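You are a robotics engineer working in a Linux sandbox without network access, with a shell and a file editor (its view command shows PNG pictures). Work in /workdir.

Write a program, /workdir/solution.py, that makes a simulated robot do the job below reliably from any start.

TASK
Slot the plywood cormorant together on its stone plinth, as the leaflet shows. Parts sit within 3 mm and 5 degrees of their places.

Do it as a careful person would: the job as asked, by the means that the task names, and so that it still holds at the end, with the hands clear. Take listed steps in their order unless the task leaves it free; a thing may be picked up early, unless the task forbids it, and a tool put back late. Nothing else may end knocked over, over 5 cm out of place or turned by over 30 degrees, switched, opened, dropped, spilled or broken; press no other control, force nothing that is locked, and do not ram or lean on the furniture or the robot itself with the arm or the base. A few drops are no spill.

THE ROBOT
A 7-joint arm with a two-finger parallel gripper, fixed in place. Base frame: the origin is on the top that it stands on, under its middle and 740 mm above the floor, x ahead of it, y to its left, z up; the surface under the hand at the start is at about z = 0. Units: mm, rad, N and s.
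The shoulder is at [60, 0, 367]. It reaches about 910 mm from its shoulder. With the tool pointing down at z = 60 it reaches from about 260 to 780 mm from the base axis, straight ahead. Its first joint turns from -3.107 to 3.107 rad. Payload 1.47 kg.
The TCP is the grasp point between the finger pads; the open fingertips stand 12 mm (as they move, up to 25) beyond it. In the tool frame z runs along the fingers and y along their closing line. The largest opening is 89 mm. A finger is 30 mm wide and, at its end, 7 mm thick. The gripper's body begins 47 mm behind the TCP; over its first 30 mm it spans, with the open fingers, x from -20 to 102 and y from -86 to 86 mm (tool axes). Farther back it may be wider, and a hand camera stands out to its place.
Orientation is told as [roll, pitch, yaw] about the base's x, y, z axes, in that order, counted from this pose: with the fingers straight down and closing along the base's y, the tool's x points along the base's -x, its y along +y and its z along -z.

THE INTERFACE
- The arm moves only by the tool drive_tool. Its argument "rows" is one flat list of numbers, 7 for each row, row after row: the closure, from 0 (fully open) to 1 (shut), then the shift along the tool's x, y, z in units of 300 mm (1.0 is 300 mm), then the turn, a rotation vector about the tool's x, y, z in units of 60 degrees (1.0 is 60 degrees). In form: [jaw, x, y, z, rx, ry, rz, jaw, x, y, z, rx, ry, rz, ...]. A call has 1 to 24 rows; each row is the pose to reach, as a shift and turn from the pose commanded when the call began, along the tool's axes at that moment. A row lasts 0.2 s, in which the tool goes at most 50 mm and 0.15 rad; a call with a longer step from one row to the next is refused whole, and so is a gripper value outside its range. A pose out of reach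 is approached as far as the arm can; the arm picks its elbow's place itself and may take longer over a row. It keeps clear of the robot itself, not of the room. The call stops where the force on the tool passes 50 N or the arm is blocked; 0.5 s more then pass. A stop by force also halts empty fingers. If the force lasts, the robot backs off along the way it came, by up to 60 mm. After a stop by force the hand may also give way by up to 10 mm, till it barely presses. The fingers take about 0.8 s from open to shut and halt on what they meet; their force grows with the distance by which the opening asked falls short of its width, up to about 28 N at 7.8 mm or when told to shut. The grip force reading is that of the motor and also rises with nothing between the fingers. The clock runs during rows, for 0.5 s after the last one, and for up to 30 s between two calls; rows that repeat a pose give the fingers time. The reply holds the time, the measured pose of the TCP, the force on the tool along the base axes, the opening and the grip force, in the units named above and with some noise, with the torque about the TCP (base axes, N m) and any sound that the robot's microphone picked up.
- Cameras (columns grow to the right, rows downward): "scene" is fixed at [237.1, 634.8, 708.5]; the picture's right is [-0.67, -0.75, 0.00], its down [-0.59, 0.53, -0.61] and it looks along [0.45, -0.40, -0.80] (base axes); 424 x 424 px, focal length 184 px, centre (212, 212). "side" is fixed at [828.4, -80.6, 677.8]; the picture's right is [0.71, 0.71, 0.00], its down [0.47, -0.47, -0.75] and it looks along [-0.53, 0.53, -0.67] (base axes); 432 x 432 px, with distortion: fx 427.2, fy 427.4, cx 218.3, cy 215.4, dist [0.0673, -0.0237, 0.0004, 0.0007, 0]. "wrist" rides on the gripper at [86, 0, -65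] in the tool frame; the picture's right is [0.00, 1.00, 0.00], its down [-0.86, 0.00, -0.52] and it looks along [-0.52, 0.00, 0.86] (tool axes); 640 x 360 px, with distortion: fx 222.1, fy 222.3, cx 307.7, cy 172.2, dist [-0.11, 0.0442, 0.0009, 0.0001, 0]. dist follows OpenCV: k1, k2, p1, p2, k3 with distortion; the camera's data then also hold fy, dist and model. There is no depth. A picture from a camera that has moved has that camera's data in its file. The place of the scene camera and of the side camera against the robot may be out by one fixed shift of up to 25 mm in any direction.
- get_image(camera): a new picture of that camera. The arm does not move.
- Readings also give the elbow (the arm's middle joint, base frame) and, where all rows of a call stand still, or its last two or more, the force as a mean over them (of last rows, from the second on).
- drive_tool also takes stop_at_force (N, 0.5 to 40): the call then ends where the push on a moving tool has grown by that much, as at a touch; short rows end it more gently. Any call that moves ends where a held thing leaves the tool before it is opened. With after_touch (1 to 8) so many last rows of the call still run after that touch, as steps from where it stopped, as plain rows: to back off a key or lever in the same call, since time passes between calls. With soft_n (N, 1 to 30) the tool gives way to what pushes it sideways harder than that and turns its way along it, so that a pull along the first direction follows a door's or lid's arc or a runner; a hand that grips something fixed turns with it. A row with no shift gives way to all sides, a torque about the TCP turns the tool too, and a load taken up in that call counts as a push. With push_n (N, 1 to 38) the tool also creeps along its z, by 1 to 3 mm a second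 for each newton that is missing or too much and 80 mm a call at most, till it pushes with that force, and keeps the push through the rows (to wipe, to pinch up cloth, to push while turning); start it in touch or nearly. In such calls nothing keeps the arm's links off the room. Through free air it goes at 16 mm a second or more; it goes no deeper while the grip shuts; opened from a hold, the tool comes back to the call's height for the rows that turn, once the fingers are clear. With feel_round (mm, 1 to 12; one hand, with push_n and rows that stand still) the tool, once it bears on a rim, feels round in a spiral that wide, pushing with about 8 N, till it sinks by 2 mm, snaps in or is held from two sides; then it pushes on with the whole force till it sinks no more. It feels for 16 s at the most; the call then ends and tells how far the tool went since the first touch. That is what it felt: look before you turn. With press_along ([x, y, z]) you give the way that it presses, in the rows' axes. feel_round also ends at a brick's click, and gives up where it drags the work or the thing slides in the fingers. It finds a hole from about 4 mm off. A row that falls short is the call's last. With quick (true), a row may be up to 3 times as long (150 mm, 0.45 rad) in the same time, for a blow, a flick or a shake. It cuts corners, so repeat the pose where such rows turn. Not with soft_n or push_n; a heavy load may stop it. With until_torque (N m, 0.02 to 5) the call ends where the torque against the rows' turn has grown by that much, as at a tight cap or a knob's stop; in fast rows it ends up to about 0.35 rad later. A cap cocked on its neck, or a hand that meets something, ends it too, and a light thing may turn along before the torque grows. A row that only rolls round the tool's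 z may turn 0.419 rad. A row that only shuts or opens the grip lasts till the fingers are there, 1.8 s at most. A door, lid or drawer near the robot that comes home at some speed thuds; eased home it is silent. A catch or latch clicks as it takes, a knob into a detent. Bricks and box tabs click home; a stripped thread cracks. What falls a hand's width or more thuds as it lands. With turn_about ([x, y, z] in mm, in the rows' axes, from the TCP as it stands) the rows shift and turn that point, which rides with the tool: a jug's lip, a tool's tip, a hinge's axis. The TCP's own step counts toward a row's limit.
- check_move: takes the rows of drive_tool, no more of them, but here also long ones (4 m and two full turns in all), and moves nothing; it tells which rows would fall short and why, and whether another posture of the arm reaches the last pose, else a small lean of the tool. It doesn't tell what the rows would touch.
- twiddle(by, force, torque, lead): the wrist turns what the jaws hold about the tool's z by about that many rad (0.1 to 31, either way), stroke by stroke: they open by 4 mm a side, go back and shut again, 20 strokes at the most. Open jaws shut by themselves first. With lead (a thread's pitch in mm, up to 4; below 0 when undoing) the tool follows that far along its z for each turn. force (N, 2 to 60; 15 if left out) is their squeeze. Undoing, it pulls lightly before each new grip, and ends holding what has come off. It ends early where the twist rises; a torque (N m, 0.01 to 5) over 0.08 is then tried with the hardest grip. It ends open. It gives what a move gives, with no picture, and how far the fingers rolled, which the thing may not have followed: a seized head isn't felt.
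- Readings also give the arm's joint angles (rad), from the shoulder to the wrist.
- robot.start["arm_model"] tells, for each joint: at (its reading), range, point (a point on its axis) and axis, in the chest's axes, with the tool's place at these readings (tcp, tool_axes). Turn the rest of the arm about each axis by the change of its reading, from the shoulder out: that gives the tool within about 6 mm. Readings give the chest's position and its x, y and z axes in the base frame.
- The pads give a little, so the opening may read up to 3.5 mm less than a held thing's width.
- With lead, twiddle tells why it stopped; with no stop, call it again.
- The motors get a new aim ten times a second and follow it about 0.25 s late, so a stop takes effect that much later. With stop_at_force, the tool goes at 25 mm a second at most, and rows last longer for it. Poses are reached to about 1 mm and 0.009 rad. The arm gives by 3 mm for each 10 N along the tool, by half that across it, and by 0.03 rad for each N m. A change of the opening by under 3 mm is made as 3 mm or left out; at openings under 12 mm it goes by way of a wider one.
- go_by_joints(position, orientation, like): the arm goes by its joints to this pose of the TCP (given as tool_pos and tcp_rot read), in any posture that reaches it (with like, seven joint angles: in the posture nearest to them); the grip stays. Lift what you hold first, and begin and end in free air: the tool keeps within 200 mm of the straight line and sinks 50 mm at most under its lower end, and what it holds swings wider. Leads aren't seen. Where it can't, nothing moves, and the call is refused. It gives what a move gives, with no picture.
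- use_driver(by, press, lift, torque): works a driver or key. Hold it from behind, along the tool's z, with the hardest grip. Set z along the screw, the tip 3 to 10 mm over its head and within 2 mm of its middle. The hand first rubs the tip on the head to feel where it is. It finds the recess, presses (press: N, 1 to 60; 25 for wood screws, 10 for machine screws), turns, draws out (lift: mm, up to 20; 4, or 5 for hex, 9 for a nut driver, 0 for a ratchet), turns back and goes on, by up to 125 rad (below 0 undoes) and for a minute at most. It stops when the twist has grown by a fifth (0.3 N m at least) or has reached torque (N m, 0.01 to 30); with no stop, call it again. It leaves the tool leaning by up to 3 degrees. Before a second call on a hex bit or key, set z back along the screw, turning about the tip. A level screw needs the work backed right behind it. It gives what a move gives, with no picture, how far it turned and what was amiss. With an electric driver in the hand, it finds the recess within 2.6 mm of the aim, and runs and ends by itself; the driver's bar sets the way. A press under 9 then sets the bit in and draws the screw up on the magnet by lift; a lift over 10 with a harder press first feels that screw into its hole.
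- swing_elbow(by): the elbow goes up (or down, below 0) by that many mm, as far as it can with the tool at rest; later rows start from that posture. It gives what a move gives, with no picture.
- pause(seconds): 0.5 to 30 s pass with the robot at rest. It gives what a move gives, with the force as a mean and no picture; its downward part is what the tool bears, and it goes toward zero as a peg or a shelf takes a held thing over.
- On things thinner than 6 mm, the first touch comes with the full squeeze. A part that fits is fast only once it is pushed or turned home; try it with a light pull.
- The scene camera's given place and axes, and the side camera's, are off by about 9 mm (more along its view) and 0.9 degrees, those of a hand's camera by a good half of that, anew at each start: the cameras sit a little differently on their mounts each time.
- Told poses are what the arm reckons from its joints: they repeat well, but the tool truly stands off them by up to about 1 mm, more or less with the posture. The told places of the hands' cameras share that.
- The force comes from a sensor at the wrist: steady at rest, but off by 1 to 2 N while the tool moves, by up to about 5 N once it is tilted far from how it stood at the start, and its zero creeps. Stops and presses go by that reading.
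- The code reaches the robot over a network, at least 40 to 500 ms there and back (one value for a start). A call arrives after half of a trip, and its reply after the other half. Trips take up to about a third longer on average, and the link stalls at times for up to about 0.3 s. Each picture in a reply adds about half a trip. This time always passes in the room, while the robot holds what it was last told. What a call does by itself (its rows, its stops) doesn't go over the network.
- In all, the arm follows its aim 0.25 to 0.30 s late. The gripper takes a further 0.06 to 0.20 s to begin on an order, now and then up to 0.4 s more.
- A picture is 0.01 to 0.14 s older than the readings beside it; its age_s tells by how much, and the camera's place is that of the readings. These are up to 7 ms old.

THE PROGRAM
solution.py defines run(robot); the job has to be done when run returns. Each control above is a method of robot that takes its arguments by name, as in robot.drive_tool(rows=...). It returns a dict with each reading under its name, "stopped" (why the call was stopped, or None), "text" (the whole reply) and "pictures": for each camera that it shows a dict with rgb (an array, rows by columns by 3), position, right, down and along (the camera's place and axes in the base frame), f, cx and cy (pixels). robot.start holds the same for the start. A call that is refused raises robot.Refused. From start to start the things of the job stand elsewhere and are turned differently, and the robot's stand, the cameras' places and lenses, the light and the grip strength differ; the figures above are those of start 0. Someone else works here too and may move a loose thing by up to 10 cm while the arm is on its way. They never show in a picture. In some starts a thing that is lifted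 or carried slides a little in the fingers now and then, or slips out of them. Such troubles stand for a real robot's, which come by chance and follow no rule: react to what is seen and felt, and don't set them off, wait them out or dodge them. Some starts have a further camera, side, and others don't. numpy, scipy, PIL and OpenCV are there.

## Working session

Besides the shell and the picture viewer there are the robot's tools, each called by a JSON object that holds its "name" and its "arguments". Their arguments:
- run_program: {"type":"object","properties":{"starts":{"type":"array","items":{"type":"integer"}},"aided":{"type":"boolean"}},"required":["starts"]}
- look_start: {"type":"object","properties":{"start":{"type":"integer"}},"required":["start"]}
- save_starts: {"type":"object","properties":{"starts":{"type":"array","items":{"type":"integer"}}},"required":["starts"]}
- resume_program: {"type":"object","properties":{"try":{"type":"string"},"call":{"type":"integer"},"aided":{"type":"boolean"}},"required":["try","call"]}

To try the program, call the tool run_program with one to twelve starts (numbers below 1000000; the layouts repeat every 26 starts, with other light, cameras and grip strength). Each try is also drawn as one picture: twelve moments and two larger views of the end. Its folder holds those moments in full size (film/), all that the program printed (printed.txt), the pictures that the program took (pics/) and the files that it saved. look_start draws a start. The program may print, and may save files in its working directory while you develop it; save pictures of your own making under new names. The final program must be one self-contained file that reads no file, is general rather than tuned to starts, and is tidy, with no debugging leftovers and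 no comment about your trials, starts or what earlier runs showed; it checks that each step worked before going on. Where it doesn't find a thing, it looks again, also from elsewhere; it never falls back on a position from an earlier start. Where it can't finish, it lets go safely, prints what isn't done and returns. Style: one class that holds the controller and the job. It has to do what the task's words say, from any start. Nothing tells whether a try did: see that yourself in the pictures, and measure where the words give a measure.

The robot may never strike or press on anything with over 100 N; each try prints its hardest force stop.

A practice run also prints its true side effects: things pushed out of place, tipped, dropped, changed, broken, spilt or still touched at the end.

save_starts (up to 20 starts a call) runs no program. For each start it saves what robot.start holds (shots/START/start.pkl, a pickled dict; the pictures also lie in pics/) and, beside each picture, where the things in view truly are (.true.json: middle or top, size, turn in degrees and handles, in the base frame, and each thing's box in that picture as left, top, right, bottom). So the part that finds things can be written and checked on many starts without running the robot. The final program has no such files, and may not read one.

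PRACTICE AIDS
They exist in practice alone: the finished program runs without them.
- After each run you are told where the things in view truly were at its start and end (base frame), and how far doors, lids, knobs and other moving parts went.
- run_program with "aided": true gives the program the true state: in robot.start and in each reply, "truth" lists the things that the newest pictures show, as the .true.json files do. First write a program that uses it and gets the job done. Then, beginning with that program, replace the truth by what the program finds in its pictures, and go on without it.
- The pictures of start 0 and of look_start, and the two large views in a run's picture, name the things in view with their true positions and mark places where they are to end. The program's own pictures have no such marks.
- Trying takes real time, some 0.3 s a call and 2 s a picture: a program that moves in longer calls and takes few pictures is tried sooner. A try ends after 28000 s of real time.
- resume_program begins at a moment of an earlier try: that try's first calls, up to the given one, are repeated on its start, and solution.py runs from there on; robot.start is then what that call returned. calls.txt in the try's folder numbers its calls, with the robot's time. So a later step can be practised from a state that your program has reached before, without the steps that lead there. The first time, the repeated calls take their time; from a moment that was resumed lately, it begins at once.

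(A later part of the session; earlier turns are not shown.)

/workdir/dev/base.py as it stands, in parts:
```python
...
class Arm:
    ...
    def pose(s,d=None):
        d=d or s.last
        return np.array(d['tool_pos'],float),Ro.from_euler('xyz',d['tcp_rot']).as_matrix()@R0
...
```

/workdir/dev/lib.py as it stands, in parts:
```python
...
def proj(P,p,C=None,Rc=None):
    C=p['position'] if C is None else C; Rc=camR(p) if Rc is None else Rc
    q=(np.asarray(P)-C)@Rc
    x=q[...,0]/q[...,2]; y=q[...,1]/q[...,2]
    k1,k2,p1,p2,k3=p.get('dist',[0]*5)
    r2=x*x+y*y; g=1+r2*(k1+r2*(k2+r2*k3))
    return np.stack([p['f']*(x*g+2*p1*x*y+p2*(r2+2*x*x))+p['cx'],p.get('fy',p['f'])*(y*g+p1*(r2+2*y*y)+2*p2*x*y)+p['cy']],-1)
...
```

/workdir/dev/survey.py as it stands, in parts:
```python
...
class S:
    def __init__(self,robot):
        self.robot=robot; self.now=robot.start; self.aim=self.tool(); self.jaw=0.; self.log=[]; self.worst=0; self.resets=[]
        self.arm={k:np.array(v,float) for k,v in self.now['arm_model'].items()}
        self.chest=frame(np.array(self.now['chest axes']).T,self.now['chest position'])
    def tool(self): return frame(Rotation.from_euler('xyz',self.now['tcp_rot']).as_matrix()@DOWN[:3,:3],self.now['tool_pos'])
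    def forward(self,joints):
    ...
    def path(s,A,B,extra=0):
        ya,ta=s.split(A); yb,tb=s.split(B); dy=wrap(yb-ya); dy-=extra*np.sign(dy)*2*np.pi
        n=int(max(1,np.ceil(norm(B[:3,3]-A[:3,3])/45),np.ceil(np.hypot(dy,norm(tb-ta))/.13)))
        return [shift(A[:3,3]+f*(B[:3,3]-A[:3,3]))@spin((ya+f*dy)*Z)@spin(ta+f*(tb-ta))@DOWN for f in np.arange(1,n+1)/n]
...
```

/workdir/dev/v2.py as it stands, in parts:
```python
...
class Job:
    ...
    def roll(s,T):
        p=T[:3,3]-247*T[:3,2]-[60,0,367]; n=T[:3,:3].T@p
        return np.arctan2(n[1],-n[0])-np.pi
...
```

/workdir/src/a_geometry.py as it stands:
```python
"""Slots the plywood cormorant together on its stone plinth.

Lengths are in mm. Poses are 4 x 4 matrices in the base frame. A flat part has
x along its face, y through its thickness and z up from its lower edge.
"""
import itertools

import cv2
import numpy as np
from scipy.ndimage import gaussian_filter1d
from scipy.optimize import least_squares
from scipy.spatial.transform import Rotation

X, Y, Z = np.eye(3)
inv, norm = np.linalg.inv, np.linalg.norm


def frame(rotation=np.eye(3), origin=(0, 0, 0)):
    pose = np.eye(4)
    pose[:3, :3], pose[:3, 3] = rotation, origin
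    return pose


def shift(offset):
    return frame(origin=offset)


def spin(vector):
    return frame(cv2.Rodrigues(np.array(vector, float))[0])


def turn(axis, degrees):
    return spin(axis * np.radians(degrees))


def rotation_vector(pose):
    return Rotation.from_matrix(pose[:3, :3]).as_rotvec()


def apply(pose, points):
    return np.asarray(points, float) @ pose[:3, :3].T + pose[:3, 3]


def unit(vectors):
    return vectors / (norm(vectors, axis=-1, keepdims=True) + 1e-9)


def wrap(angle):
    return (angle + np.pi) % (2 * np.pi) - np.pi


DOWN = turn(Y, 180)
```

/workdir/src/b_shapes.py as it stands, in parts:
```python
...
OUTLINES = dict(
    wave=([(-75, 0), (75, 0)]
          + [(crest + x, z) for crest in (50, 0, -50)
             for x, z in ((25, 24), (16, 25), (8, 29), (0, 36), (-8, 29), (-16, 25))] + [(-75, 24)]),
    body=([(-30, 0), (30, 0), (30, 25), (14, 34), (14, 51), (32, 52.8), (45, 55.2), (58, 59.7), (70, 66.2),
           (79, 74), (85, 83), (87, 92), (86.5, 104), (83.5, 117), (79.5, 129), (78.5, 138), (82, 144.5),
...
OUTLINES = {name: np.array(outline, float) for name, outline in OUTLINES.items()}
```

{"name": "run_program", "arguments": {"starts": [0,5,6,9,11,15,17,21], "aided": true}}

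```text
start 0: the program ran to its end; ended at 73 s after 46 calls; force stops 0; side effects: none; picture: runs/012_start0/film.png
truly, at the start (base frame, mm): cormorant body section middle [265.0, 465.0, 95.0], turned 90.0 degrees; plywood rib middle [490.0, 175.0, 31.0], turned 90.0 degrees; plywood rib middle [415.0, 175.0, 37.0], turned 90.0 degrees; plywood rib middle [415.0, 70.0, 40.0], turned 90.0 degrees; plywood rib middle [340.0, 175.0, 38.0], turned 90.0 degrees; plywood rib middle [490.0, 70.0, 33.0], turned 90.0 degrees; tail fan middle [340.0, 70.0, 38.0], turned 90.0 degrees; plywood wing middle [415.0, 602.0, 58.0], turned 90.0 degrees; plywood wing middle [340.0, 612.0, 58.0], turned 90.0 degrees; plywood wave middle [490.0, 610.0, 30.0], turned 90.0 degrees; stone plinth middle [416.0, 370.0, 27.0], turned 90.0 degrees; sculpture board middle [380.0, 370.0, 12.0], turned 90.0 degrees
truly, at the end (base frame, mm): cormorant body section middle [265.0, 465.0, 95.0], turned 90.0 degrees; plywood rib middle [490.0, 175.0, 31.0], turned 90.0 degrees; plywood rib middle [415.0, 175.0, 37.0], turned 90.0 degrees; plywood rib middle [415.0, 70.0, 40.0], turned 90.0 degrees; plywood rib middle [340.0, 175.0, 38.0], turned 90.0 degrees; plywood rib middle [490.0, 70.0, 33.0], turned 90.0 degrees; tail fan middle [340.0, 70.0, 38.0], turned 90.0 degrees; plywood wing middle [415.0, 602.0, 58.0], turned 90.0 degrees; plywood wing middle [340.0, 612.0, 58.0], turned 90.0 degrees; plywood wave middle [490.0, 610.0, 30.0], turned 90.0 degrees; stone plinth middle [416.0, 370.0, 27.0], turned 90.0 degrees; sculpture board middle [380.0, 370.0, 12.0], turned 90.0 degrees; cormorant leaflet middle [57.0, 368.0, 133.0], turned 108.0 degrees
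0.07 [(-0.7, 0.0, 1.7), (0.6, 0.1, 1.5)]

start 5: the program ran to its end; ended at 66 s after 45 calls; force stops 0; side effects: none; picture: runs/012_start5/film.png
truly, at the start (base frame, mm): cormorant body section middle [315.0, 414.0, 95.0], turned 90.0 degrees; plywood rib middle [540.0, 125.0, 31.0], turned 90.0 degrees; plywood rib middle [465.0, 125.0, 37.0], turned 90.0 degrees; plywood rib middle [465.0, 20.0, 40.0], turned 90.0 degrees; plywood rib middle [390.0, 125.0, 38.0], turned 90.0 degrees; plywood rib middle [540.0, 20.0, 33.0], turned 90.0 degrees; tail fan middle [390.0, 20.0, 38.0], turned 90.0 degrees; plywood wing middle [465.0, 552.0, 58.0], turned 90.0 degrees; plywood wing middle [390.0, 562.0, 58.0], turned 90.0 degrees; plywood wave middle [540.0, 560.0, 30.0], turned 90.0 degrees; stone plinth middle [467.0, 320.0, 27.0], turned 90.0 degrees; sculpture board middle [430.0, 320.0, 12.0], turned 90.0 degrees; cormorant leaflet middle [147.0, 379.0, 133.0], turned 86.0 degrees
truly, at the end (base frame, mm): cormorant body section middle [315.0, 414.0, 95.0], turned 90.0 degrees; plywood rib middle [540.0, 125.0, 31.0], turned 90.0 degrees; plywood rib middle [465.0, 125.0, 37.0], turned 90.0 degrees; plywood rib middle [465.0, 20.0, 40.0], turned 90.0 degrees; plywood rib middle [390.0, 125.0, 38.0], turned 90.0 degrees; plywood rib middle [540.0, 20.0, 33.0], turned 90.0 degrees; tail fan middle [390.0, 20.0, 38.0], turned 90.0 degrees; plywood wing middle [465.0, 552.0, 58.0], turned 90.0 degrees; plywood wing middle [390.0, 562.0, 58.0], turned 90.0 degrees; plywood wave middle [540.0, 560.0, 30.0], turned 90.0 degrees; stone plinth middle [467.0, 320.0, 27.0], turned 90.0 degrees; sculpture board middle [430.0, 320.0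, 12.0], turned 90.0 degrees; cormorant leaflet middle [147.0, 379.0, 133.0], turned 86.0 degrees
0.07 [(-0.5, 0.0, 1.4)]

start 6: the program ran to its end; ended at 74 s after 46 calls; force stops 0; side effects: none; picture: runs/012_start6/film.png
truly, at the start (base frame, mm): cormorant body section middle [265.0, 464.0, 95.0], turned 90.0 degrees; plywood rib middle [490.0, 175.0, 31.0], turned 90.0 degrees; plywood rib middle [415.0, 175.0, 37.0], turned 90.0 degrees; plywood rib middle [415.0, 70.0, 40.0], turned 90.0 degrees; plywood rib middle [340.0, 175.0, 38.0], turned 90.0 degrees; plywood rib middle [490.0, 70.0, 33.0], turned 90.0 degrees; tail fan middle [340.0, 70.0, 38.0], turned 90.0 degrees; plywood wing middle [415.0, 602.0, 58.0], turned 90.0 degrees; plywood wing middle [340.0, 612.0, 58.0], turned 90.0 degrees; plywood wave middle [490.0, 610.0, 30.0], turned 90.0 degrees; stone plinth middle [417.0, 370.0, 27.0], turned 90.0 degrees
truly, at the end (base frame, mm): cormorant body section middle [265.0, 464.0, 95.0], turned 90.0 degrees; plywood rib middle [490.0, 175.0, 31.0], turned 90.0 degrees; plywood rib middle [415.0, 175.0, 37.0], turned 90.0 degrees; plywood rib middle [415.0, 70.0, 40.0], turned 90.0 degrees; plywood rib middle [340.0, 175.0, 38.0], turned 90.0 degrees; plywood rib middle [490.0, 70.0, 33.0], turned 90.0 degrees; tail fan middle [340.0, 70.0, 38.0], turned 90.0 degrees; plywood wing middle [415.0, 602.0, 58.0], turned 90.0 degrees; plywood wing middle [340.0, 612.0, 58.0], turned 90.0 degrees; plywood wave middle [490.0, 610.0, 30.0], turned 90.0 degrees; stone plinth middle [417.0, 370.0, 27.0], turned 90.0 degrees; sculpture board middle [380.0, 370.0, 12.0], turned 90.0 degrees; cormorant leaflet middle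 [36.0, 455.0, 133.0], turned 88.0 degrees
0.07 [(-0.8, 0.0, 1.8), (0.5, 0.1, 2.3)]

start 9: the program ran to its end; ended at 57 s after 39 calls; force stops 0; side effects: none; picture: runs/012_start9/film.png
truly, at the start (base frame, mm): cormorant body section middle [315.0, 464.0, 95.0], turned 90.0 degrees; plywood rib middle [540.0, 175.0, 31.0], turned 90.0 degrees; plywood rib middle [465.0, 175.0, 37.0], turned 90.0 degrees; plywood rib middle [465.0, 70.0, 40.0], turned 90.0 degrees; plywood rib middle [390.0, 175.0, 38.0], turned 90.0 degrees; plywood rib middle [540.0, 70.0, 33.0], turned 90.0 degrees; tail fan middle [390.0, 70.0, 38.0], turned 90.0 degrees; plywood wing middle [465.0, 602.0, 58.0], turned 90.0 degrees; plywood wing middle [390.0, 612.0, 58.0], turned 90.0 degrees; plywood wave middle [540.0, 610.0, 30.0], turned 90.0 degrees; cormorant leaflet middle [129.0, 378.0, 133.0], turned 95.0 degrees; sculpture board middle [430.0, 370.0, 12.0], turned 90.0 degrees; stone plinth middle [467.0, 370.0, 27.0], turned 90.0 degrees
truly, at the end (base frame, mm): cormorant body section middle [315.0, 464.0, 95.0], turned 90.0 degrees; plywood rib middle [540.0, 175.0, 31.0], turned 90.0 degrees; plywood rib middle [465.0, 175.0, 37.0], turned 90.0 degrees; plywood rib middle [465.0, 70.0, 40.0], turned 90.0 degrees; plywood rib middle [390.0, 175.0, 38.0], turned 90.0 degrees; plywood rib middle [540.0, 70.0, 33.0], turned 90.0 degrees; tail fan middle [390.0, 70.0, 38.0], turned 90.0 degrees; plywood wing middle [465.0, 602.0, 58.0], turned 90.0 degrees; plywood wing middle [390.0, 612.0, 58.0], turned 90.0 degrees; plywood wave middle [540.0, 610.0, 30.0], turned 90.0 degrees; stone plinth middle [467.0, 370.0, 27.0], turned 90.0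 degrees; sculpture board middle [430.0, 370.0, 12.0], turned 90.0 degrees; cormorant leaflet middle [129.0, 378.0, 133.0], turned 95.0 degrees
skip kit 1
skip wings
0.03 [(-0.7, 0.0, 1.7)]

start 11: the program ran to its end; ended at 89 s after 51 calls; force stops 0; side effects: none; picture: runs/012_start11/film.png
truly, at the start (base frame, mm): cormorant body section middle [285.0, 215.0, 95.0], turned -180.0 degrees; plywood rib middle [575.0, 440.0, 31.0], turned 180.0 degrees; plywood rib middle [575.0, 365.0, 37.0], turned 180.0 degrees; plywood rib middle [680.0, 365.0, 40.0], turned 180.0 degrees; plywood rib middle [575.0, 290.0, 38.0], turned 180.0 degrees; plywood rib middle [680.0, 440.0, 33.0], turned -180.0 degrees; tail fan middle [680.0, 290.0, 38.0], turned 180.0 degrees; plywood wing middle [148.0, 365.0, 58.0], turned 180.0 degrees; plywood wing middle [138.0, 290.0, 58.0], turned 180.0 degrees; plywood wave middle [140.0, 440.0, 30.0], turned -180.0 degrees; stone plinth middle [380.0, 366.0, 27.0], turned 180.0 degrees; sculpture board middle [380.0, 330.0, 12.0], turned 180.0 degrees
truly, at the end (base frame, mm): cormorant body section middle [285.0, 215.0, 95.0], turned -180.0 degrees; plywood rib middle [575.0, 440.0, 31.0], turned 180.0 degrees; plywood rib middle [575.0, 365.0, 37.0], turned 180.0 degrees; plywood rib middle [680.0, 365.0, 40.0], turned 180.0 degrees; plywood rib middle [575.0, 290.0, 38.0], turned 180.0 degrees; plywood rib middle [680.0, 440.0, 33.0], turned -180.0 degrees; tail fan middle [680.0, 290.0, 38.0], turned 180.0 degrees; plywood wing middle [148.0, 365.0, 58.0], turned 180.0 degrees; plywood wing middle [138.0, 290.0, 58.0], turned 180.0 degrees; plywood wave middle [140.0, 440.0, 30.0], turned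 -180.0 degrees; stone plinth middle [380.0, 366.0, 27.0], turned 180.0 degrees; sculpture board middle [380.0, 330.0, 12.0], turned 180.0 degrees; cormorant leaflet middle [429.0, -11.0, 133.0], turned -165.0 degrees
0.07 [(-0.7, 0.0, 1.7), (0.6, 0.3, 1.4), (0.9, 0.0, 1.8)]

start 15: the program ran to its end; ended at 87 s after 52 calls; force stops 0; side effects: none; picture: runs/012_start15/film.png
truly, at the start (base frame, mm): cormorant body section middle [354.0, -50.0, 95.0], turned 135.0 degrees; plywood rib middle [718.0, -95.0, 31.0], turned 135.0 degrees; plywood rib middle [665.0, -148.0, 37.0], turned 135.0 degrees; plywood rib middle [739.0, -222.0, 40.0], turned 135.0 degrees; plywood rib middle [612.0, -201.0, 38.0], turned 135.0 degrees; plywood rib middle [792.0, -169.0, 33.0], turned 135.0 degrees; tail fan middle [686.0, -275.0, 38.0], turned 135.0 degrees; plywood wing middle [363.0, 154.0, 58.0], turned 135.0 degrees; plywood wing middle [303.0, 108.0, 58.0], turned 135.0 degrees; plywood wave middle [410.0, 212.0, 30.0], turned 135.0 degrees; cormorant leaflet middle [282.0, -235.0, 133.0], turned 136.0 degrees; stone plinth middle [528.0, -9.0, 27.0], turned 135.0 degrees; sculpture board middle [502.0, -35.0, 12.0], turned 135.0 degrees
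truly, at the end (base frame, mm): cormorant body section middle [354.0, -50.0, 95.0], turned 135.0 degrees; plywood rib middle [718.0, -95.0, 31.0], turned 135.0 degrees; plywood rib middle [665.0, -148.0, 37.0], turned 135.0 degrees; plywood rib middle [739.0, -222.0, 40.0], turned 135.0 degrees; plywood rib middle [612.0, -201.0, 38.0], turned 135.0 degrees; plywood rib middle [792.0, -169.0, 33.0], turned 135.0 degrees; tail fan middle [686.0, -275.0, 38.0], turned 135.0 degrees; plywood wing middle [363.0, 154.0, 58.0], turned 135.0 degrees; plywood wing middle [303.0, 108.0, 58.0], turned 135.0 degrees; plywood wave middle [410.0, 212.0, 30.0], turned 135.0 degrees; stone plinth middle [528.0, -9.0, 27.0], turned 135.0 degrees; sculpture board middle [502.0, -35.0, 12.0], turned 135.0 degrees; cormorant leaflet middle [282.0, -235.0, 133.0], turned 136.0 degrees
0.06 [(-0.6, -0.0, 1.5), (-0.6, -0.0, 1.4), (0.6, 0.0, 1.5), (0.8, 0.0, 1.7)]

start 17: the program ran to its end; ended at 99 s after 52 calls; force stops 0; side effects: none; picture: runs/012_start17/film.png
truly, at the start (base frame, mm): cormorant body section middle [235.0, 265.0, 95.0], turned -180.0 degrees; plywood rib middle [525.0, 490.0, 31.0], turned 180.0 degrees; plywood rib middle [525.0, 415.0, 37.0], turned 180.0 degrees; plywood rib middle [630.0, 415.0, 40.0], turned 180.0 degrees; plywood rib middle [525.0, 340.0, 38.0], turned 180.0 degrees; plywood rib middle [630.0, 490.0, 33.0], turned -180.0 degrees; tail fan middle [630.0, 340.0, 38.0], turned 180.0 degrees; plywood wing middle [98.0, 415.0, 58.0], turned 180.0 degrees; plywood wing middle [88.0, 340.0, 58.0], turned 180.0 degrees; plywood wave middle [90.0, 490.0, 30.0], turned -180.0 degrees; sculpture board middle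 [330.0, 380.0, 12.0], turned 180.0 degrees; stone plinth middle [330.0, 416.0, 27.0], turned 180.0 degrees; cormorant leaflet middle [634.0, -97.0, 133.0], turned 150.0 degrees
truly, at the end (base frame, mm): cormorant body section middle [235.0, 265.0, 95.0], turned -180.0 degrees; plywood rib middle [525.0, 490.0, 31.0], turned 180.0 degrees; plywood rib middle [525.0, 415.0, 37.0], turned 180.0 degrees; plywood rib middle [630.0, 415.0, 40.0], turned 180.0 degrees; plywood rib middle [525.0, 340.0, 38.0], turned 180.0 degrees; plywood rib middle [630.0, 490.0, 33.0], turned -180.0 degrees; tail fan middle [630.0, 340.0, 38.0], turned 180.0 degrees; plywood wing middle [98.0, 415.0, 58.0], turned 180.0 degrees; plywood wing middle [88.0, 340.0, 58.0], turned 180.0 degrees; plywood wave middle [90.0, 490.0, 30.0], turned -180.0 degrees; stone plinth middle [330.0, 416.0, 27.0], turned 180.0 degrees; sculpture board middle [330.0, 380.0, 12.0], turned 180.0 degrees
0.06 [(-0.7, 0.0, 1.7), (0.5, 0.0, 1.5), (0.6, 0.0, 1.6)]

start 21: the program ran to its end; ended at 64 s after 45 calls; force stops 0; side effects: none; picture: runs/012_start21/film.png
truly, at the start (base frame, mm): cormorant body section middle [265.0, 414.0, 95.0], turned 90.0 degrees; plywood rib middle [490.0, 125.0, 31.0], turned 90.0 degrees; plywood rib middle [415.0, 125.0, 37.0], turned 90.0 degrees; plywood rib middle [415.0, 20.0, 40.0], turned 90.0 degrees; plywood rib middle [340.0, 125.0, 38.0], turned 90.0 degrees; plywood rib middle [490.0, 20.0, 33.0], turned 90.0 degrees; tail fan middle [340.0, 20.0, 38.0], turned 90.0 degrees; plywood wing middle [415.0, 552.0, 58.0], turned 90.0 degrees; plywood wing middle [340.0, 562.0, 58.0], turned 90.0 degrees; plywood wave middle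 [490.0, 560.0, 30.0], turned 90.0 degrees; stone plinth middle [417.0, 320.0, 27.0], turned 90.0 degrees; sculpture board middle [380.0, 320.0, 12.0], turned 90.0 degrees; cormorant leaflet middle [94.0, 365.0, 133.0], turned 97.0 degrees
truly, at the end (base frame, mm): cormorant body section middle [265.0, 414.0, 95.0], turned 90.0 degrees; plywood rib middle [490.0, 125.0, 31.0], turned 90.0 degrees; plywood rib middle [415.0, 125.0, 37.0], turned 90.0 degrees; plywood rib middle [415.0, 20.0, 40.0], turned 90.0 degrees; plywood rib middle [340.0, 125.0, 38.0], turned 90.0 degrees; plywood rib middle [490.0, 20.0, 33.0], turned 90.0 degrees; tail fan middle [340.0, 20.0, 38.0], turned 90.0 degrees; plywood wing middle [415.0, 552.0, 58.0], turned 90.0 degrees; plywood wing middle [340.0, 562.0, 58.0], turned 90.0 degrees; plywood wave middle [490.0, 560.0, 30.0], turned 90.0 degrees; stone plinth middle [417.0, 320.0, 27.0], turned 90.0 degrees; sculpture board middle [380.0, 320.0, 12.0], turned 90.0 degrees; cormorant leaflet middle [94.0, 365.0, 133.0], turned 97.0 degrees
0.07 [(-0.5, 0.0, 1.4)]
```

```bash
cd /workdir && cat > dev/col.py <<'E'
exec(open('/workdir/src/a_geometry.py').read()); exec(open('/workdir/src/b_shapes.py').read())
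import pickle,glob,sys
sys.path.insert(0,'/workdir/dev')
import lib
RACK=dict(wave=(240,-110),body=(90,115),white=(-300,-110),yellow=(-195,40),orange=(-300,-35),red=(-195,-35),brown=(-195,-110),tail=(-300,40),wing1=(242,40),wing2=(232,-35))
if __name__=='__main__':
  for f in sorted(glob.glob('/workdir/runs/01[12]_*/log.pkl')):
    L=pickle.load(open(f,'rb')); B=L[0][1]; out=[]
    for l in L[1:11]:
        p=l[3]; row=[]
        for pts in (np.mgrid[-80:81:10,-20:6:5,30:31].reshape(3,-1).T,np.mgrid[-120:30:10,40:100:10,0:1].reshape(3,-1).T):
            uv=np.round(lib.proj(apply(B,pts),p)).astype(int); ok=(uv[:,0]>0)&(uv[:,0]<640)&(uv[:,1]>0)&(uv[:,1]<360)
            row.append(np.median(p['rgb'][uv[ok,1],uv[ok,0]],axis=0) if ok.sum()>10 else [np.nan]*3)
        out.append(row)
    o=np.array(out); print(f[14:26],'plinth G',o[:,0,1].round(),'R/G',np.nanpercentile(o[:,0,0]/o[:,0,1],[10,50,90]).round(2),'B/G',np.nanpercentile(o[:,0,2]/o[:,0,1],[10,50,90]).round(2),'board/plinth',np.nanmedian(o[:,1]/o[:,0],axis=0).round(2))
E
python dev/col.py
```

```text
011_start3/l plinth G [221. 202. 205. 188. 191. 212. 188. 216. 206. 212.] R/G [1.02 1.03 1.03] B/G [0.98 0.98 0.99] board/plinth [0.78 0.63 0.49]
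011_start8/l plinth G [214. 180. 177. 185. 186. 194. 168. 193. 191. 216.] R/G [1.14 1.16 1.16] B/G [0.86 0.87 0.88] board/plinth [0.74 0.6  0.44]
012_start0/l plinth G [196. 181. 187. 186. 194. 189. 172. 194. 171. 180.] R/G [1.07 1.08 1.08] B/G [0.89 0.9  0.91] board/plinth [0.78 0.62 0.46]
012_start11/ plinth G [220. 198. 207. 202. 186. 205. 210. 202. 200. 220.] R/G [1.09 1.1  1.1 ] B/G [0.87 0.88 0.89] board/plinth [0.76 0.62 0.45]
012_start15/ plinth G [201. 188. 202. 206. 203. 212. 196. 194. 195. 199.] R/G [0.97 0.97 0.98] B/G [0.96 0.97 0.98] board/plinth [0.77 0.63 0.47]
012_start17/ plinth G [206. 185. 193. 179. 167. 190. 159. 186. 172. 197.] R/G [1.02 1.03 1.04] B/G [0.95 0.97 0.97] board/plinth [0.74 0.61 0.46]
012_start21/ plinth G [206. 179. 208. 174. 197. 187. 182. 200. 194. 198.] R/G [1.04 1.05 1.05] B/G [0.92 0.92 0.93] board/plinth [0.75 0.6  0.45]
012_start5/l plinth G [226. 240. 245. 230. 216. 224. 234. 254. 223. 255.] R/G [1.   1.05 1.06] B/G [0.92 0.93 0.94] board/plinth [0.77 0.62 0.47]
012_start6/l plinth G [253. 206. 235. 217. 230. 227. 240. 255. 232. 251.] R/G [1.01 1.01 1.01] B/G [0.95 0.95 0.96] board/plinth [0.76 0.63 0.47]
012_start9/l plinth G [234. 201. 216. 198. 212. 221. 196. 206. 211. 236.] R/G [1.04 1.05 1.06] B/G [0.87 0.88 0.89] board/plinth [0.77 0.62 0.45]
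```

```bash
cd /workdir && cat > src/b2_solids.py <<'E'


def solid(outline, thickness):
    """A flat shape's box, a map of the depth inside its outline, and points on its faces and edges.

    Each edge point comes with the edge's direction and the normals of the two faces that meet there.
    """
    corners = np.insert(np.array(outline, float), 1, 0, axis=1)
    sides = np.roll(corners, -1, axis=0) - corners
    normals = unit(np.cross(Y, sides))
    half = Y * thickness / 2
    edges = []
    for corner, side, normal, before in zip(corners, sides, normals, np.roll(normals, 1, axis=0)):
        for part, sign in itertools.product(midpoints(norm(side) / 3), (1, -1)):
            edges.append((corner + part * side + sign * half, unit(side), normal, sign * Y))
        if before @ side < 0:
            edges += [(corner + (2 * part - 1) * half, Y, normal, before) for part in midpoints(thickness / 3)]
    box = np.array([corners.min(0) - half, corners.max(0) + half])
    origin = np.floor(box[0, ::2]) - 10
    mask = np.zeros((box[1, ::2] - origin + 10).astype(int)[::-1], np.uint8)
    cv2.fillPoly(mask, [np.round((corners[:, ::2] - origin) * 16).astype(np.int32)], 1, shift=4)
    depth = cv2.distanceTransform(mask, cv2.DIST_L2, 3) - cv2.distanceTransform(1 - mask, cv2.DIST_L2, 3)
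    inner = np.insert(np.argwhere(mask[::5, ::5])[:, ::-1] * 5 + origin, 1, 0, axis=1)
    edges = np.array(edges)
    cloud = np.vstack([edges[:, 0], inner - half, inner + half])
    return SimpleNamespace(corners=corners, box=box, origin=origin, depth=depth, inner=inner, edges=edges,
                           cloud=cloud, centre=inner.mean(0))


def midpoints(count):
    count = max(1, round(count))
    return (np.arange(count) + 0.5) / count


def lookup(image, places):
    """Interpolates an image at an array of (column, row) places with at least two axes before the last."""
    places = places.astype(np.float32)
    flat = places.reshape(len(places), -1, 2)
    values = cv2.remap(image, flat, None, cv2.INTER_LINEAR, borderMode=cv2.BORDER_REPLICATE)
    return values.reshape(places.shape[:-1] + image.shape[2:])


def box_crossing(box, start, rays):
    """Where rays enter and leave a box, as fractions of their lengths."""
    hits = (box[:, None] - start) / np.where(abs(rays) < 1e-6, 1e-6, rays)
    return np.maximum(hits.min(0).max(1), 0), np.minimum(hits.max(0).min(1), 1)


SOLIDS = {name: solid(outline, 103 if name == 'plinth' else 6) for name, outline in OUTLINES.items()}


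def fingertip(opening):
    """How far the fingertips stand beyond the TCP."""
    return np.sqrt(55 ** 2 - (opening / 2 - 9) ** 2) - 30


def hand_boxes(opening):
    """Boxes around the fingers and the palm, in tool axes."""
    tip, half = fingertip(opening), opening / 2
    finger = np.array([[(-15, half, tip - 22), (15, half + 7, tip)],
                       [(-15, half, tip - 48), (15, half + 12, tip - 22)],
                       [(-16, half, tip - 70), (16, half + 20, tip - 42)],
                       [(-12, half, tip - 100), (12, half + 42, tip - 52)]])
    return np.vstack([finger, np.sort(finger * (1, -1, 1), axis=1), [[(-20, -45, -77), (20, 45, -47)]]])


WRIST_BOXES = np.array([[(-38, -55, -260), (38, 55, -77)], [(-62, -22, -140), (-35, 22, -88)],
                        [(68, -22, -105), (118, 22, -55)], [(35, -10, -150), (90, 10, -85)]])
E
sed -i 's/^import itertools$/import itertools\nfrom types import SimpleNamespace/' src/a_geometry.py
cat > dev/vis.py <<'E'
for f in ('a_geometry','b_shapes','b2_solids'): exec(open(f'/workdir/src/{f}.py').read())
import pickle,glob,sys,time
np.set_printoptions(precision=2,suppress=True,linewidth=200)
RACK=dict(wave=(240,-110),body=(90,115),white=(-300,-110),yellow=(-195,40),orange=(-300,-35),red=(-195,-35),brown=(-195,-110),tail=(-300,40),wing1=(242,40),wing2=(232,-35))
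def nudge(v): return shift(v[:3])@spin(np.radians(v[3:6]))
class V:
    def __init__(s): s.mount=np.zeros(8); s.white=np.ones(3); s.poses={}
    def view(s,l):
        p=l[3]; r=l[2]; U,_,Vt=np.linalg.svd(np.array([p['right'],p['down'],p['along']]).T)
        return SimpleNamespace(tag=l[0],rgb=p['rgb'].astype(np.float32),told=frame(U@Vt,p['position']),focal=np.array([p['f'],p.get('fy',p['f'])]),centre=np.array([p['cx'],p['cy']]),dist=p.get('dist',np.zeros(5)),
            tool=frame(Rotation.from_euler('xyz',r['tcp_rot']).as_matrix()@DOWN[:3,:3],r['tool_pos']),opening=r['width'])
    def camera(s,view): return view.told@nudge(s.mount)
    def project(s,P,view):
        c=s.camera(view); q=(P-c[:3,3])@c[:3,:3]; x,y=np.moveaxis(q[...,:2]/np.maximum(q[...,2:],1),-1,0)
        k1,k2,p1,p2,k3=view.dist; r=x*x+y*y; g=1+r*(k1+r*(k2+r*k3))
        return view.focal*(1+s.mount[6]/100)*np.stack([x*g+2*p1*x*y+p2*(r+2*x*x),y*g+p1*(r+2*y*y)+2*p2*x*y],-1)+view.centre
    def edges(s,name,pose,view,rng):
        E=SOLIDS[name].edges; eye=apply(inv(pose),s.camera(view)[:3,3])
        face=np.einsum('nij,nj->ni',E[:,2:],eye-E[:,0])>0
        E=E[(face[:,0]!=face[:,1])&(E[:,0,2]>8)]; P=apply(pose,E[:,0]); a=s.project(P,view)
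        t=unit(s.project(apply(pose,E[:,0]+E[:,1]),view)-a); n=t[:,::-1]*(1,-1)
        n*=np.sign(((s.project(apply(pose,E[:,0]+E[:,2]+E[:,3]),view)-a)*n).sum(1))[:,None]
        st=np.arange(-rng-3,rng+3.01,.25)
        pr=lookup(view.rgb,a[:,None,None]+st[None,:,None,None]*n[:,None,None]+np.array([-1,0,1])[:,None]*t[:,None,None]).mean(2)
        f=pr[...,2]-.6*pr[...,0]
        g=-gaussian_filter1d(f,3,axis=1,order=1)*4; i=g[:,12:-12].argmax(1)+12; r=np.arange(len(i))
        d=st[i]+.25*np.clip((g[r,i-1]-g[r,i+1])/(2*(g[r,i-1]-2*g[r,i]+g[r,i+1])-1e-9),-1,1)
        ok=(g[r,i]>3)&(pr[r,i+10,0]>50)&(a>4).all(1)&(a<(636,356)).all(1)
        return E[ok,0],(a+d[:,None]*n)[ok],n[ok]
    def calibrate(s,views,pose,spread):
        x=np.zeros(14); free=spread>0
        for rng in (8,4,2,1.5):
            s.mount=x[6:]; M=[s.edges('plinth',pose@nudge(x),v,rng) for v in views]
            def res(y,split=False):
                x[free]=y; T=pose@nudge(x)
                o=[((s.project(apply(T,P),v)-m)*n).sum(1)+x[13] for v,(P,m,n) in zip(views,M)]
                return o if split else np.r_[np.concatenate(o),y/spread[free]]
            r=res(least_squares(res,x[free],loss='cauchy',f_scale=.15*rng+.1,x_scale='jac').x,True)
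        s.poses['plinth']=pose@nudge(x)
        return x,[round(float(np.median(abs(k))),2) for k in r]
def load(f):
    L=pickle.load(open(f,'rb')); B=L[0][1]; s=V(); return s,B,[s.view(l) for l in L[1:]]
RUNS=sorted(glob.glob('/workdir/runs/01[12]_*/log.pkl'))
if __name__=='__main__':
    for f in RUNS:
        s,B,views=load(f); P=B@shift([0,-36.5,0]); cal=[v for v in views if v.tag[:3]=='cal']
        for sp in ([9,9,9,0,0,5, 9,9,9,2,2,2, 0,1],[9,9,9,0,0,5, 9,9,9,2,2,2, 2,1],[9,9,9,0,0,5, 9,9,9,2,2,2, 0,0]):
            print(f[14:26],*s.calibrate(cal,P,np.array(sp,float)))
E
python dev/vis.py
```

```text
011_start3/l [-0.64  1.12  0.58  0.    0.    0.42 -0.55  1.12  0.1  -0.22  0.24 -1.    0.    0.16] [0.08, 0.1, 0.13, 0.16, 0.26, 0.19]
011_start3/l [-0.69  1.12  0.62  0.    0.    0.31 -0.25  0.79 -3.84 -0.26  0.16 -0.92  1.62  0.08] [0.07, 0.11, 0.11, 0.21, 0.27, 0.18]
011_start3/l [-0.64  1.15  0.68  0.    0.    0.38 -0.35  1.01  0.66 -0.2   0.19 -0.98  0.    0.  ] [0.1, 0.1, 0.13, 0.15, 0.29, 0.21]
011_start8/l [-0.23  0.6  -0.31  0.    0.    0.56 -0.07 -2.5   0.59 -0.44  0.41 -0.08  0.    0.09] [0.16, 0.06, 0.14, 0.15, 0.12, 0.13]
011_start8/l [-0.2   0.6  -0.32  0.    0.    0.49 -0.23 -2.57 -1.43 -0.44  0.41  0.    0.89  0.04] [0.16, 0.06, 0.13, 0.12, 0.14, 0.14]
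011_start8/l [-0.23  0.6  -0.21  0.    0.    0.51 -0.01 -2.67  0.85 -0.45  0.38 -0.03  0.    0.  ] [0.15, 0.07, 0.14, 0.14, 0.13, 0.14]
012_start0/l [ 0.03 -0.37 -0.93  0.    0.    0.11 -6.05 -0.94  3.44 -0.01  0.31  0.04  0.    0.02] [0.13, 0.09, 0.09, 0.13, 0.07, 0.13]
012_start0/l [ 0.05 -0.37 -0.94  0.    0.    0.1  -6.16 -1.07  1.95 -0.02  0.32  0.07  0.63 -0.01] [0.15, 0.08, 0.09, 0.13, 0.07, 0.13]
012_start0/l [ 0.02 -0.37 -0.92  0.    0.    0.1  -6.04 -0.95  3.49 -0.01  0.31  0.05  0.    0.  ] [0.13, 0.09, 0.1, 0.13, 0.07, 0.14]
012_start11/ [ 0.43 -0.44 -1.24  0.    0.   -0.12 -1.22 -2.75  5.41 -0.3   0.28  0.59  0.   -0.03] [0.13, 0.12, 0.17, 0.44, 0.11, 0.15]
012_start11/ [ 0.53 -0.44 -1.3   0.    0.   -0.09 -1.47 -3.37 -1.52 -0.39  0.33  0.57  2.72 -0.1 ] [0.13, 0.14, 0.15, 0.34, 0.1, 0.2]
012_start11/ [ 0.44 -0.44 -1.28  0.    0.   -0.11 -1.25 -2.76  5.33 -0.31  0.29  0.59  0.    0.  ] [0.12, 0.13, 0.16, 0.43, 0.11, 0.15]
012_start15/ [-0.27 -0.62 -0.81  0.    0.   -0.11 -1.97  2.81  5.59 -0.67  0.08 -0.3   0.    0.01] [0.1, 0.08, 0.13, 0.13, 0.09, 0.11]
012_start15/ [-0.28 -0.63 -0.8   0.    0.   -0.12 -1.91  2.8   4.86 -0.67  0.07 -0.29  0.3  -0.  ] [0.1, 0.08, 0.12, 0.14, 0.09, 0.11]
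012_start15/ [-0.27 -0.62 -0.8   0.    0.   -0.11 -1.94  2.82  5.63 -0.67  0.07 -0.3   0.    0.  ] [0.1, 0.08, 0.12, 0.13, 0.09, 0.11]
012_start17/ [-1.48  0.52 -0.14  0.    0.    0.2  -2.43  4.8   7.03 -0.47  0.4   0.17  0.   -0.16] [0.09, 0.1, 0.14, 0.12, 0.21, 0.12]
012_start17/ [-1.48  0.52 -0.14  0.    0.    0.21 -2.45  4.81  7.25 -0.47  0.4   0.17 -0.09 -0.15] [0.09, 0.1, 0.15, 0.11, 0.21, 0.12]
012_start17/ [-1.48  0.51 -0.33  0.    0.    0.2  -2.45  4.77  6.58 -0.5   0.4   0.17  0.    0.  ] [0.1, 0.09, 0.16, 0.11, 0.19, 0.12]
012_start21/ [ 1.34 -0.02 -0.44  0.    0.   -0.6   3.18 -4.38  6.34  0.11 -0.42  0.62  0.    0.09] [0.13, 0.1, 0.19, 0.11, 0.11, 0.11]
012_start21/ [ 1.35 -0.02 -0.44  0.    0.   -0.64  3.19 -4.55  4.56  0.08 -0.44  0.67  0.73  0.07] [0.12, 0.1, 0.16, 0.1, 0.09, 0.1]
012_start21/ [ 1.33 -0.02 -0.34  0.    0.   -0.62  3.19 -4.44  6.64  0.11 -0.43  0.63  0.    0.  ] [0.12, 0.12, 0.17, 0.1, 0.11, 0.12]
012_start5/l [-2.12 -1.04 -1.24  0.    0.   -0.76  3.36 -0.74  3.64 -0.44 -0.02  0.87  0.   -0.  ] [0.15, 0.12, 0.19, 0.11, 0.1, 0.09]
012_start5/l [-2.13 -1.05 -1.22  0.    0.   -0.86  3.41 -1.    1.47 -0.49 -0.06  0.97  0.82 -0.02] [0.15, 0.1, 0.19, 0.1, 0.08, 0.09]
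012_start5/l [-2.12 -1.04 -1.24  0.    0.   -0.76  3.36 -0.74  3.63 -0.44 -0.02  0.87  0.    0.  ] [0.15, 0.12, 0.19, 0.11, 0.1, 0.09]
012_start6/l [-0.6   1.36 -1.32  0.    0.   -0.45 -2.37  2.12  3.03 -0.18 -0.08  0.19  0.    0.08] [0.11, 0.14, 0.09, 0.11, 0.09, 0.12]
012_start6/l [-0.59  1.37 -1.34  0.    0.   -0.44 -2.44  2.04  1.39 -0.19 -0.07  0.2   0.67  0.06] [0.13, 0.14, 0.09, 0.1, 0.08, 0.12]
012_start6/l [-0.61  1.36 -1.25  0.    0.   -0.45 -2.38  2.06  3.33 -0.18 -0.08  0.19  0.    0.  ] [0.1, 0.14, 0.09, 0.11, 0.08, 0.12]
012_start9/l [ 0.14 -1.7  -1.02  0.    0.   -0.03  1.98  2.11 -3.89  0.29  0.08  0.12  0.    0.1 ] [0.13, 0.07, 0.1, 0.1, 0.11, 0.11]
012_start9/l [ 0.14 -1.7  -1.02  0.    0.   -0.05  1.96  2.07 -4.63  0.28  0.07  0.14  0.29  0.09] [0.12, 0.07, 0.1, 0.1, 0.1, 0.1]
012_start9/l [ 0.13 -1.7  -0.92  0.    0.   -0.05  2.02  2.   -3.54  0.29  0.06  0.14  0.    0.  ] [0.12, 0.07, 0.11, 0.1, 0.11, 0.11]
```

```bash
cd /workdir && cat > dev/t1.py <<'E'
from vis import *
for f in RUNS:
    s,B,views=load(f); P=B@shift([0,-36.5,0]); cal=[v for v in views if v.tag[:3] in('cal','kit','ove')]
    for sp in ([9,9,9,0,0,5, 9,9,9,2,2,2, 0,1],[9,9,9,0,0,5, 9,9,9,2,2,2, 2,1]):
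        print(f[14:26],*s.calibrate(cal,P,np.array(sp,float)))
E
cd dev && python t1.py
```

```text
011_start3/l [-0.71  1.27  0.43  0.    0.   -0.06  0.14  0.67  1.25 -0.22 -0.01 -0.61  0.   -0.08] [0.14, 0.12, 0.08, 0.16, 0.18, 0.37, 0.18, 0.23, 0.23, 0.29, 0.14]
011_start3/l [-0.71  1.27  0.43  0.    0.   -0.06  0.18  0.7   0.97 -0.22 -0.02 -0.61  0.08 -0.07] [0.15, 0.11, 0.09, 0.15, 0.18, 0.38, 0.19, 0.22, 0.21, 0.29, 0.15]
011_start8/l [-0.32  0.67 -0.58  0.    0.   -0.18  0.92 -1.91  1.08 -0.28  0.03  0.56  0.    0.07] [0.11, 0.18, 0.09, 0.13, 0.23, 0.17, 0.14, 0.16, 0.18, 0.12, 0.19]
011_start8/l [-0.3   0.68 -0.63  0.    0.   -0.2   0.97 -1.89  0.51 -0.28  0.01  0.58  0.23  0.06] [0.13, 0.15, 0.08, 0.13, 0.23, 0.19, 0.15, 0.15, 0.15, 0.14, 0.15]
012_start0/l [-0.11 -0.4  -0.87  0.    0.   -0.18 -5.39 -1.62  3.77 -0.11  0.11  0.28  0.   -0.11] [0.08, 0.15, 0.11, 0.11, 0.13, 0.06, 0.16, 0.32, 0.19, 0.25, 0.21]
012_start0/l [-0.11 -0.4  -0.88  0.    0.   -0.18 -5.39 -1.62  3.75 -0.11  0.11  0.28  0.01 -0.11] [0.08, 0.14, 0.11, 0.11, 0.13, 0.06, 0.16, 0.32, 0.18, 0.25, 0.21]
012_start11/ [ 0.34 -0.45 -0.96  0.    0.    0.   -0.56 -3.1   5.77 -0.37  0.19  0.44  0.   -0.17] [0.1, 0.13, 0.13, 0.11, 0.51, 0.08, 0.13, 0.1, 0.17, 0.13, 0.22]
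012_start11/ [ 0.37 -0.42 -1.01  0.    0.   -0.03 -0.48 -3.3   4.64 -0.41  0.17  0.46  0.36 -0.16] [0.12, 0.13, 0.11, 0.11, 0.51, 0.09, 0.15, 0.09, 0.2, 0.14, 0.17]
012_start15/ [-0.27 -0.54 -0.69  0.    0.    0.   -1.35  3.02  6.49 -0.57  0.   -0.44  0.   -0.22] [0.1, 0.13, 0.1, 0.12, 0.12, 0.14, 0.11, 0.1, 0.18, 0.12, 0.16]
012_start15/ [-0.27 -0.54 -0.74  0.    0.    0.01 -1.43  2.96  5.7  -0.59  0.02 -0.45  0.24 -0.18] [0.1, 0.12, 0.09, 0.12, 0.12, 0.14, 0.11, 0.1, 0.19, 0.09, 0.15]
012_start17/ [-1.52  0.55 -0.08  0.    0.   -0.17 -1.32  6.06  7.82 -0.18  0.1   0.42  0.   -0.27] [0.15, 0.11, 0.13, 0.12, 0.13, 0.19, 0.15, 0.11, 0.23, 0.15, 0.21]
012_start17/ [-1.52  0.56 -0.12  0.    0.   -0.19 -1.22  5.99  7.24 -0.2   0.07  0.43  0.19 -0.26] [0.13, 0.11, 0.13, 0.13, 0.15, 0.2, 0.15, 0.12, 0.21, 0.14, 0.27]
012_start21/ [ 1.41  0.01 -0.46  0.    0.   -0.03  3.22 -4.37  7.03  0.15 -0.28  0.05  0.   -0.04] [0.15, 0.16, 0.1, 0.16, 0.14, 0.19, 0.11, 0.08, 0.13, 0.09, 0.07]
012_start21/ [ 1.4   0.01 -0.52  0.    0.   -0.03  3.27 -4.37  5.97  0.14 -0.3   0.05  0.32  0.01] [0.1, 0.17, 0.12, 0.15, 0.12, 0.2, 0.11, 0.09, 0.09, 0.11, 0.06]
012_start5/l [-1.98 -1.11 -0.9   0.    0.   -0.12  2.31 -0.4   4.07 -0.36  0.33  0.35  0.   -0.11] [0.11, 0.18, 0.13, 0.28, 0.09, 0.17, 0.11, 0.12, 0.2, 0.33, 0.09]
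012_start5/l [-2.05 -1.09 -0.99  0.    0.   -0.13  2.34 -0.42  2.61 -0.37  0.33  0.36  0.47 -0.08] [0.1, 0.17, 0.14, 0.25, 0.1, 0.15, 0.1, 0.13, 0.21, 0.32, 0.08]
012_start6/l [-0.62  1.39 -1.4   0.    0.   -0.09 -2.45  2.13  3.03 -0.18  0.03 -0.16  0.    0.1 ] [0.08, 0.11, 0.14, 0.11, 0.1, 0.15, 0.12, 0.15, 0.3, 0.13, 0.12]
012_start6/l [-0.62  1.39 -1.42  0.    0.   -0.1  -2.41  2.12  2.69 -0.18  0.02 -0.15  0.12  0.1 ] [0.07, 0.1, 0.15, 0.1, 0.1, 0.15, 0.11, 0.15, 0.27, 0.12, 0.12]
012_start9/l [ 0.13 -1.79 -0.74  0.    0.    0.04  2.66  2.12 -3.65  0.3  -0.03 -0.01  0.    0.03] [0.1, 0.14, 0.07, 0.12, 0.14, 0.12, 0.13, 0.07, 0.3, 0.1]
012_start9/l [ 0.09 -1.78 -0.83  0.    0.    0.03  2.74  2.16 -4.9   0.3  -0.04  0.    0.41  0.06] [0.12, 0.13, 0.08, 0.12, 0.15, 0.1, 0.12, 0.08, 0.26, 0.07]
```

```bash
cd /workdir && cat > dev/t2.py <<'E'
from vis import *
import collections
D=collections.defaultdict(list); cal={}
for f in RUNS:
    s,B,views=load(f); P=B@shift([0,-36.5,0]); s.calibrate([v for v in views if v.tag[:3] in('cal','kit','ove')],P,np.array([9,9,9,0,0,5, 9,9,9,2,2,2, 0,1.]))
    B=s.poses['plinth']@shift([0,36.5,0]); cal[f]=(s.mount.copy(),B)
    def col(pts,v):
        uv=s.project(apply(B,pts),v); ok=(uv>3).all(1)&(uv<(637,200)).all(1); return lookup(v.rgb,uv[ok][:,None])[:,0] if ok.any() else np.zeros((0,3))
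    w=np.vstack([col(np.mgrid[-80:81:10,-20:6:5,30:31].reshape(3,-1).T,v) for v in views[1:7]]); w=np.median(w[w.max(1)<250],axis=0); w=w/w[1]
    for v in views[1:]:
        eye=apply(inv(B),s.camera(v)[:3,3]); pl=col(np.mgrid[-80:81:10,-20:6:5,30:31].reshape(3,-1).T,v)
        D['plinth'].append(pl/w)
        D['board'].append(col(np.mgrid[-360:360:10,72:90:10,0:1].reshape(3,-1).T,v)/w); D['table'].append(col(np.mgrid[-360:360:10,-190:-170:10,-12:-11].reshape(3,-1).T,v)/w)
        for n,(u,y) in RACK.items():
            S=SOLIDS[n]; d=unit(eye-[u,y,30]); px=abs(d[1])*222/norm(eye-[u,y,30])
            if px>.25:
                I=S.inner[(lookup(S.depth,(S.inner[:,::2]-S.origin)[:,None])[:,0]>2/px)&(S.inner[:,2]>15)]
                if len(I): D[n[:4] if n[:4]=='wing' else n].append(col(I+[u,y+3*np.sign(d[1]),0],v)/w)
            if n not in('wave','body','wing1','wing2') and norm(eye-[u,y,30])<220:
                D['rail'].append(col(np.array([[u+a,y+np.sign(d[1])*9,11] for a in range(-25,26,5)]),v)/w)
                if n in('white','brown'): D[n+'_top'].append(col(S.corners[S.corners[:,2]>S.box[1,2]-5]+[u,y,0],v)/w)
pickle.dump(cal,open('cal.pkl','wb')); pickle.dump(dict(D),open('colours.pkl','wb'))
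for n,c in D.items():
    c=np.vstack(c).astype(np.float32); h=cv2.cvtColor(c[:,None]/255,cv2.COLOR_RGB2HSV)[:,0]; h[:,0]=(h[:,0]+40)%360-40
    q=[3,15,50,85,97]
    print('%-10s %6d'%(n,len(c)),np.median(c,0).round(),'H',np.percentile(h[:,0],q).round(),'S',np.percentile(h[:,1],q),'V',np.percentile(h[:,2],q))
E
cd dev && python t2.py
```

```text
plinth      10884 [200. 201. 202.] H [ -1.  35. 204. 225. 269.] S [0.   0.01 0.01 0.03 0.05] V [0.66 0.71 0.8  0.91 1.01]
board        9669 [146. 119.  87.] H [ 30.  31.  32.  33. 181.] S [0.35 0.37 0.4  0.44 0.67] V [0.31 0.48 0.57 0.66 0.75]
table        7815 [220. 213. 184.] H [42. 44. 47. 54. 83.] S [0.1  0.13 0.16 0.2  0.23] V [0.76 0.79 0.86 0.95 1.  ]
body         6386 [42. 39. 39.] H [-25.  -3.  17. 268. 304.] S [0.03 0.06 0.09 0.16 0.27] V [0.1  0.12 0.17 0.19 0.21]
yellow       1279 [159. 123.  23.] H [40. 42. 44. 45. 46.] S [0.81 0.83 0.85 0.88 0.91] V [0.43 0.51 0.62 0.72 0.8 ]
red           989 [112.  34.  24.] H [ 5.  6.  7.  8. 10.] S [0.72 0.76 0.79 0.83 0.87] V [0.26 0.34 0.44 0.56 0.62]
wing         7533 [32. 80. 83.] H [170. 179. 182. 186. 188.] S [0.5  0.55 0.61 0.65 0.68] V [0.16 0.22 0.33 0.41 0.45]
tail          800 [36. 69. 45.] H [116. 128. 135. 141. 144.] S [0.35 0.42 0.49 0.52 0.55] V [0.17 0.22 0.27 0.33 0.36]
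white         483 [134. 117. 100.] H [27. 29. 31. 33. 34.] S [0.17 0.19 0.25 0.36 0.38] V [0.37 0.44 0.52 0.65 0.74]
rail         1337 [149. 120.  80.] H [32. 33. 35. 36. 39.] S [0.38 0.42 0.47 0.51 0.55] V [0.38 0.46 0.58 0.72 0.84]
brown         361 [63. 34. 19.] H [19. 20. 22. 23. 24.] S [0.61 0.64 0.69 0.75 0.78] V [0.16 0.2  0.25 0.33 0.39]
orange        835 [144.  74.  21.] H [23. 24. 26. 27. 28.] S [0.79 0.83 0.85 0.89 0.91] V [0.38 0.46 0.56 0.69 0.79]
wave            4 [22. 31. 58.] H [223. 223. 223. 224. 224.] S [0.51 0.54 0.63 0.68 0.68] V [0.16 0.16 0.23 0.29 0.29]
white_top     150 [190. 187. 184.] H [ 10.  26.  35. 149. 249.] S [0.   0.01 0.02 0.05 0.09] V [0.64 0.69 0.75 0.88 0.95]
brown_top     180 [98. 64. 43.] H [21. 22. 23. 24. 25.] S [0.51 0.53 0.57 0.61 0.64] V [0.31 0.35 0.39 0.46 0.51]
```

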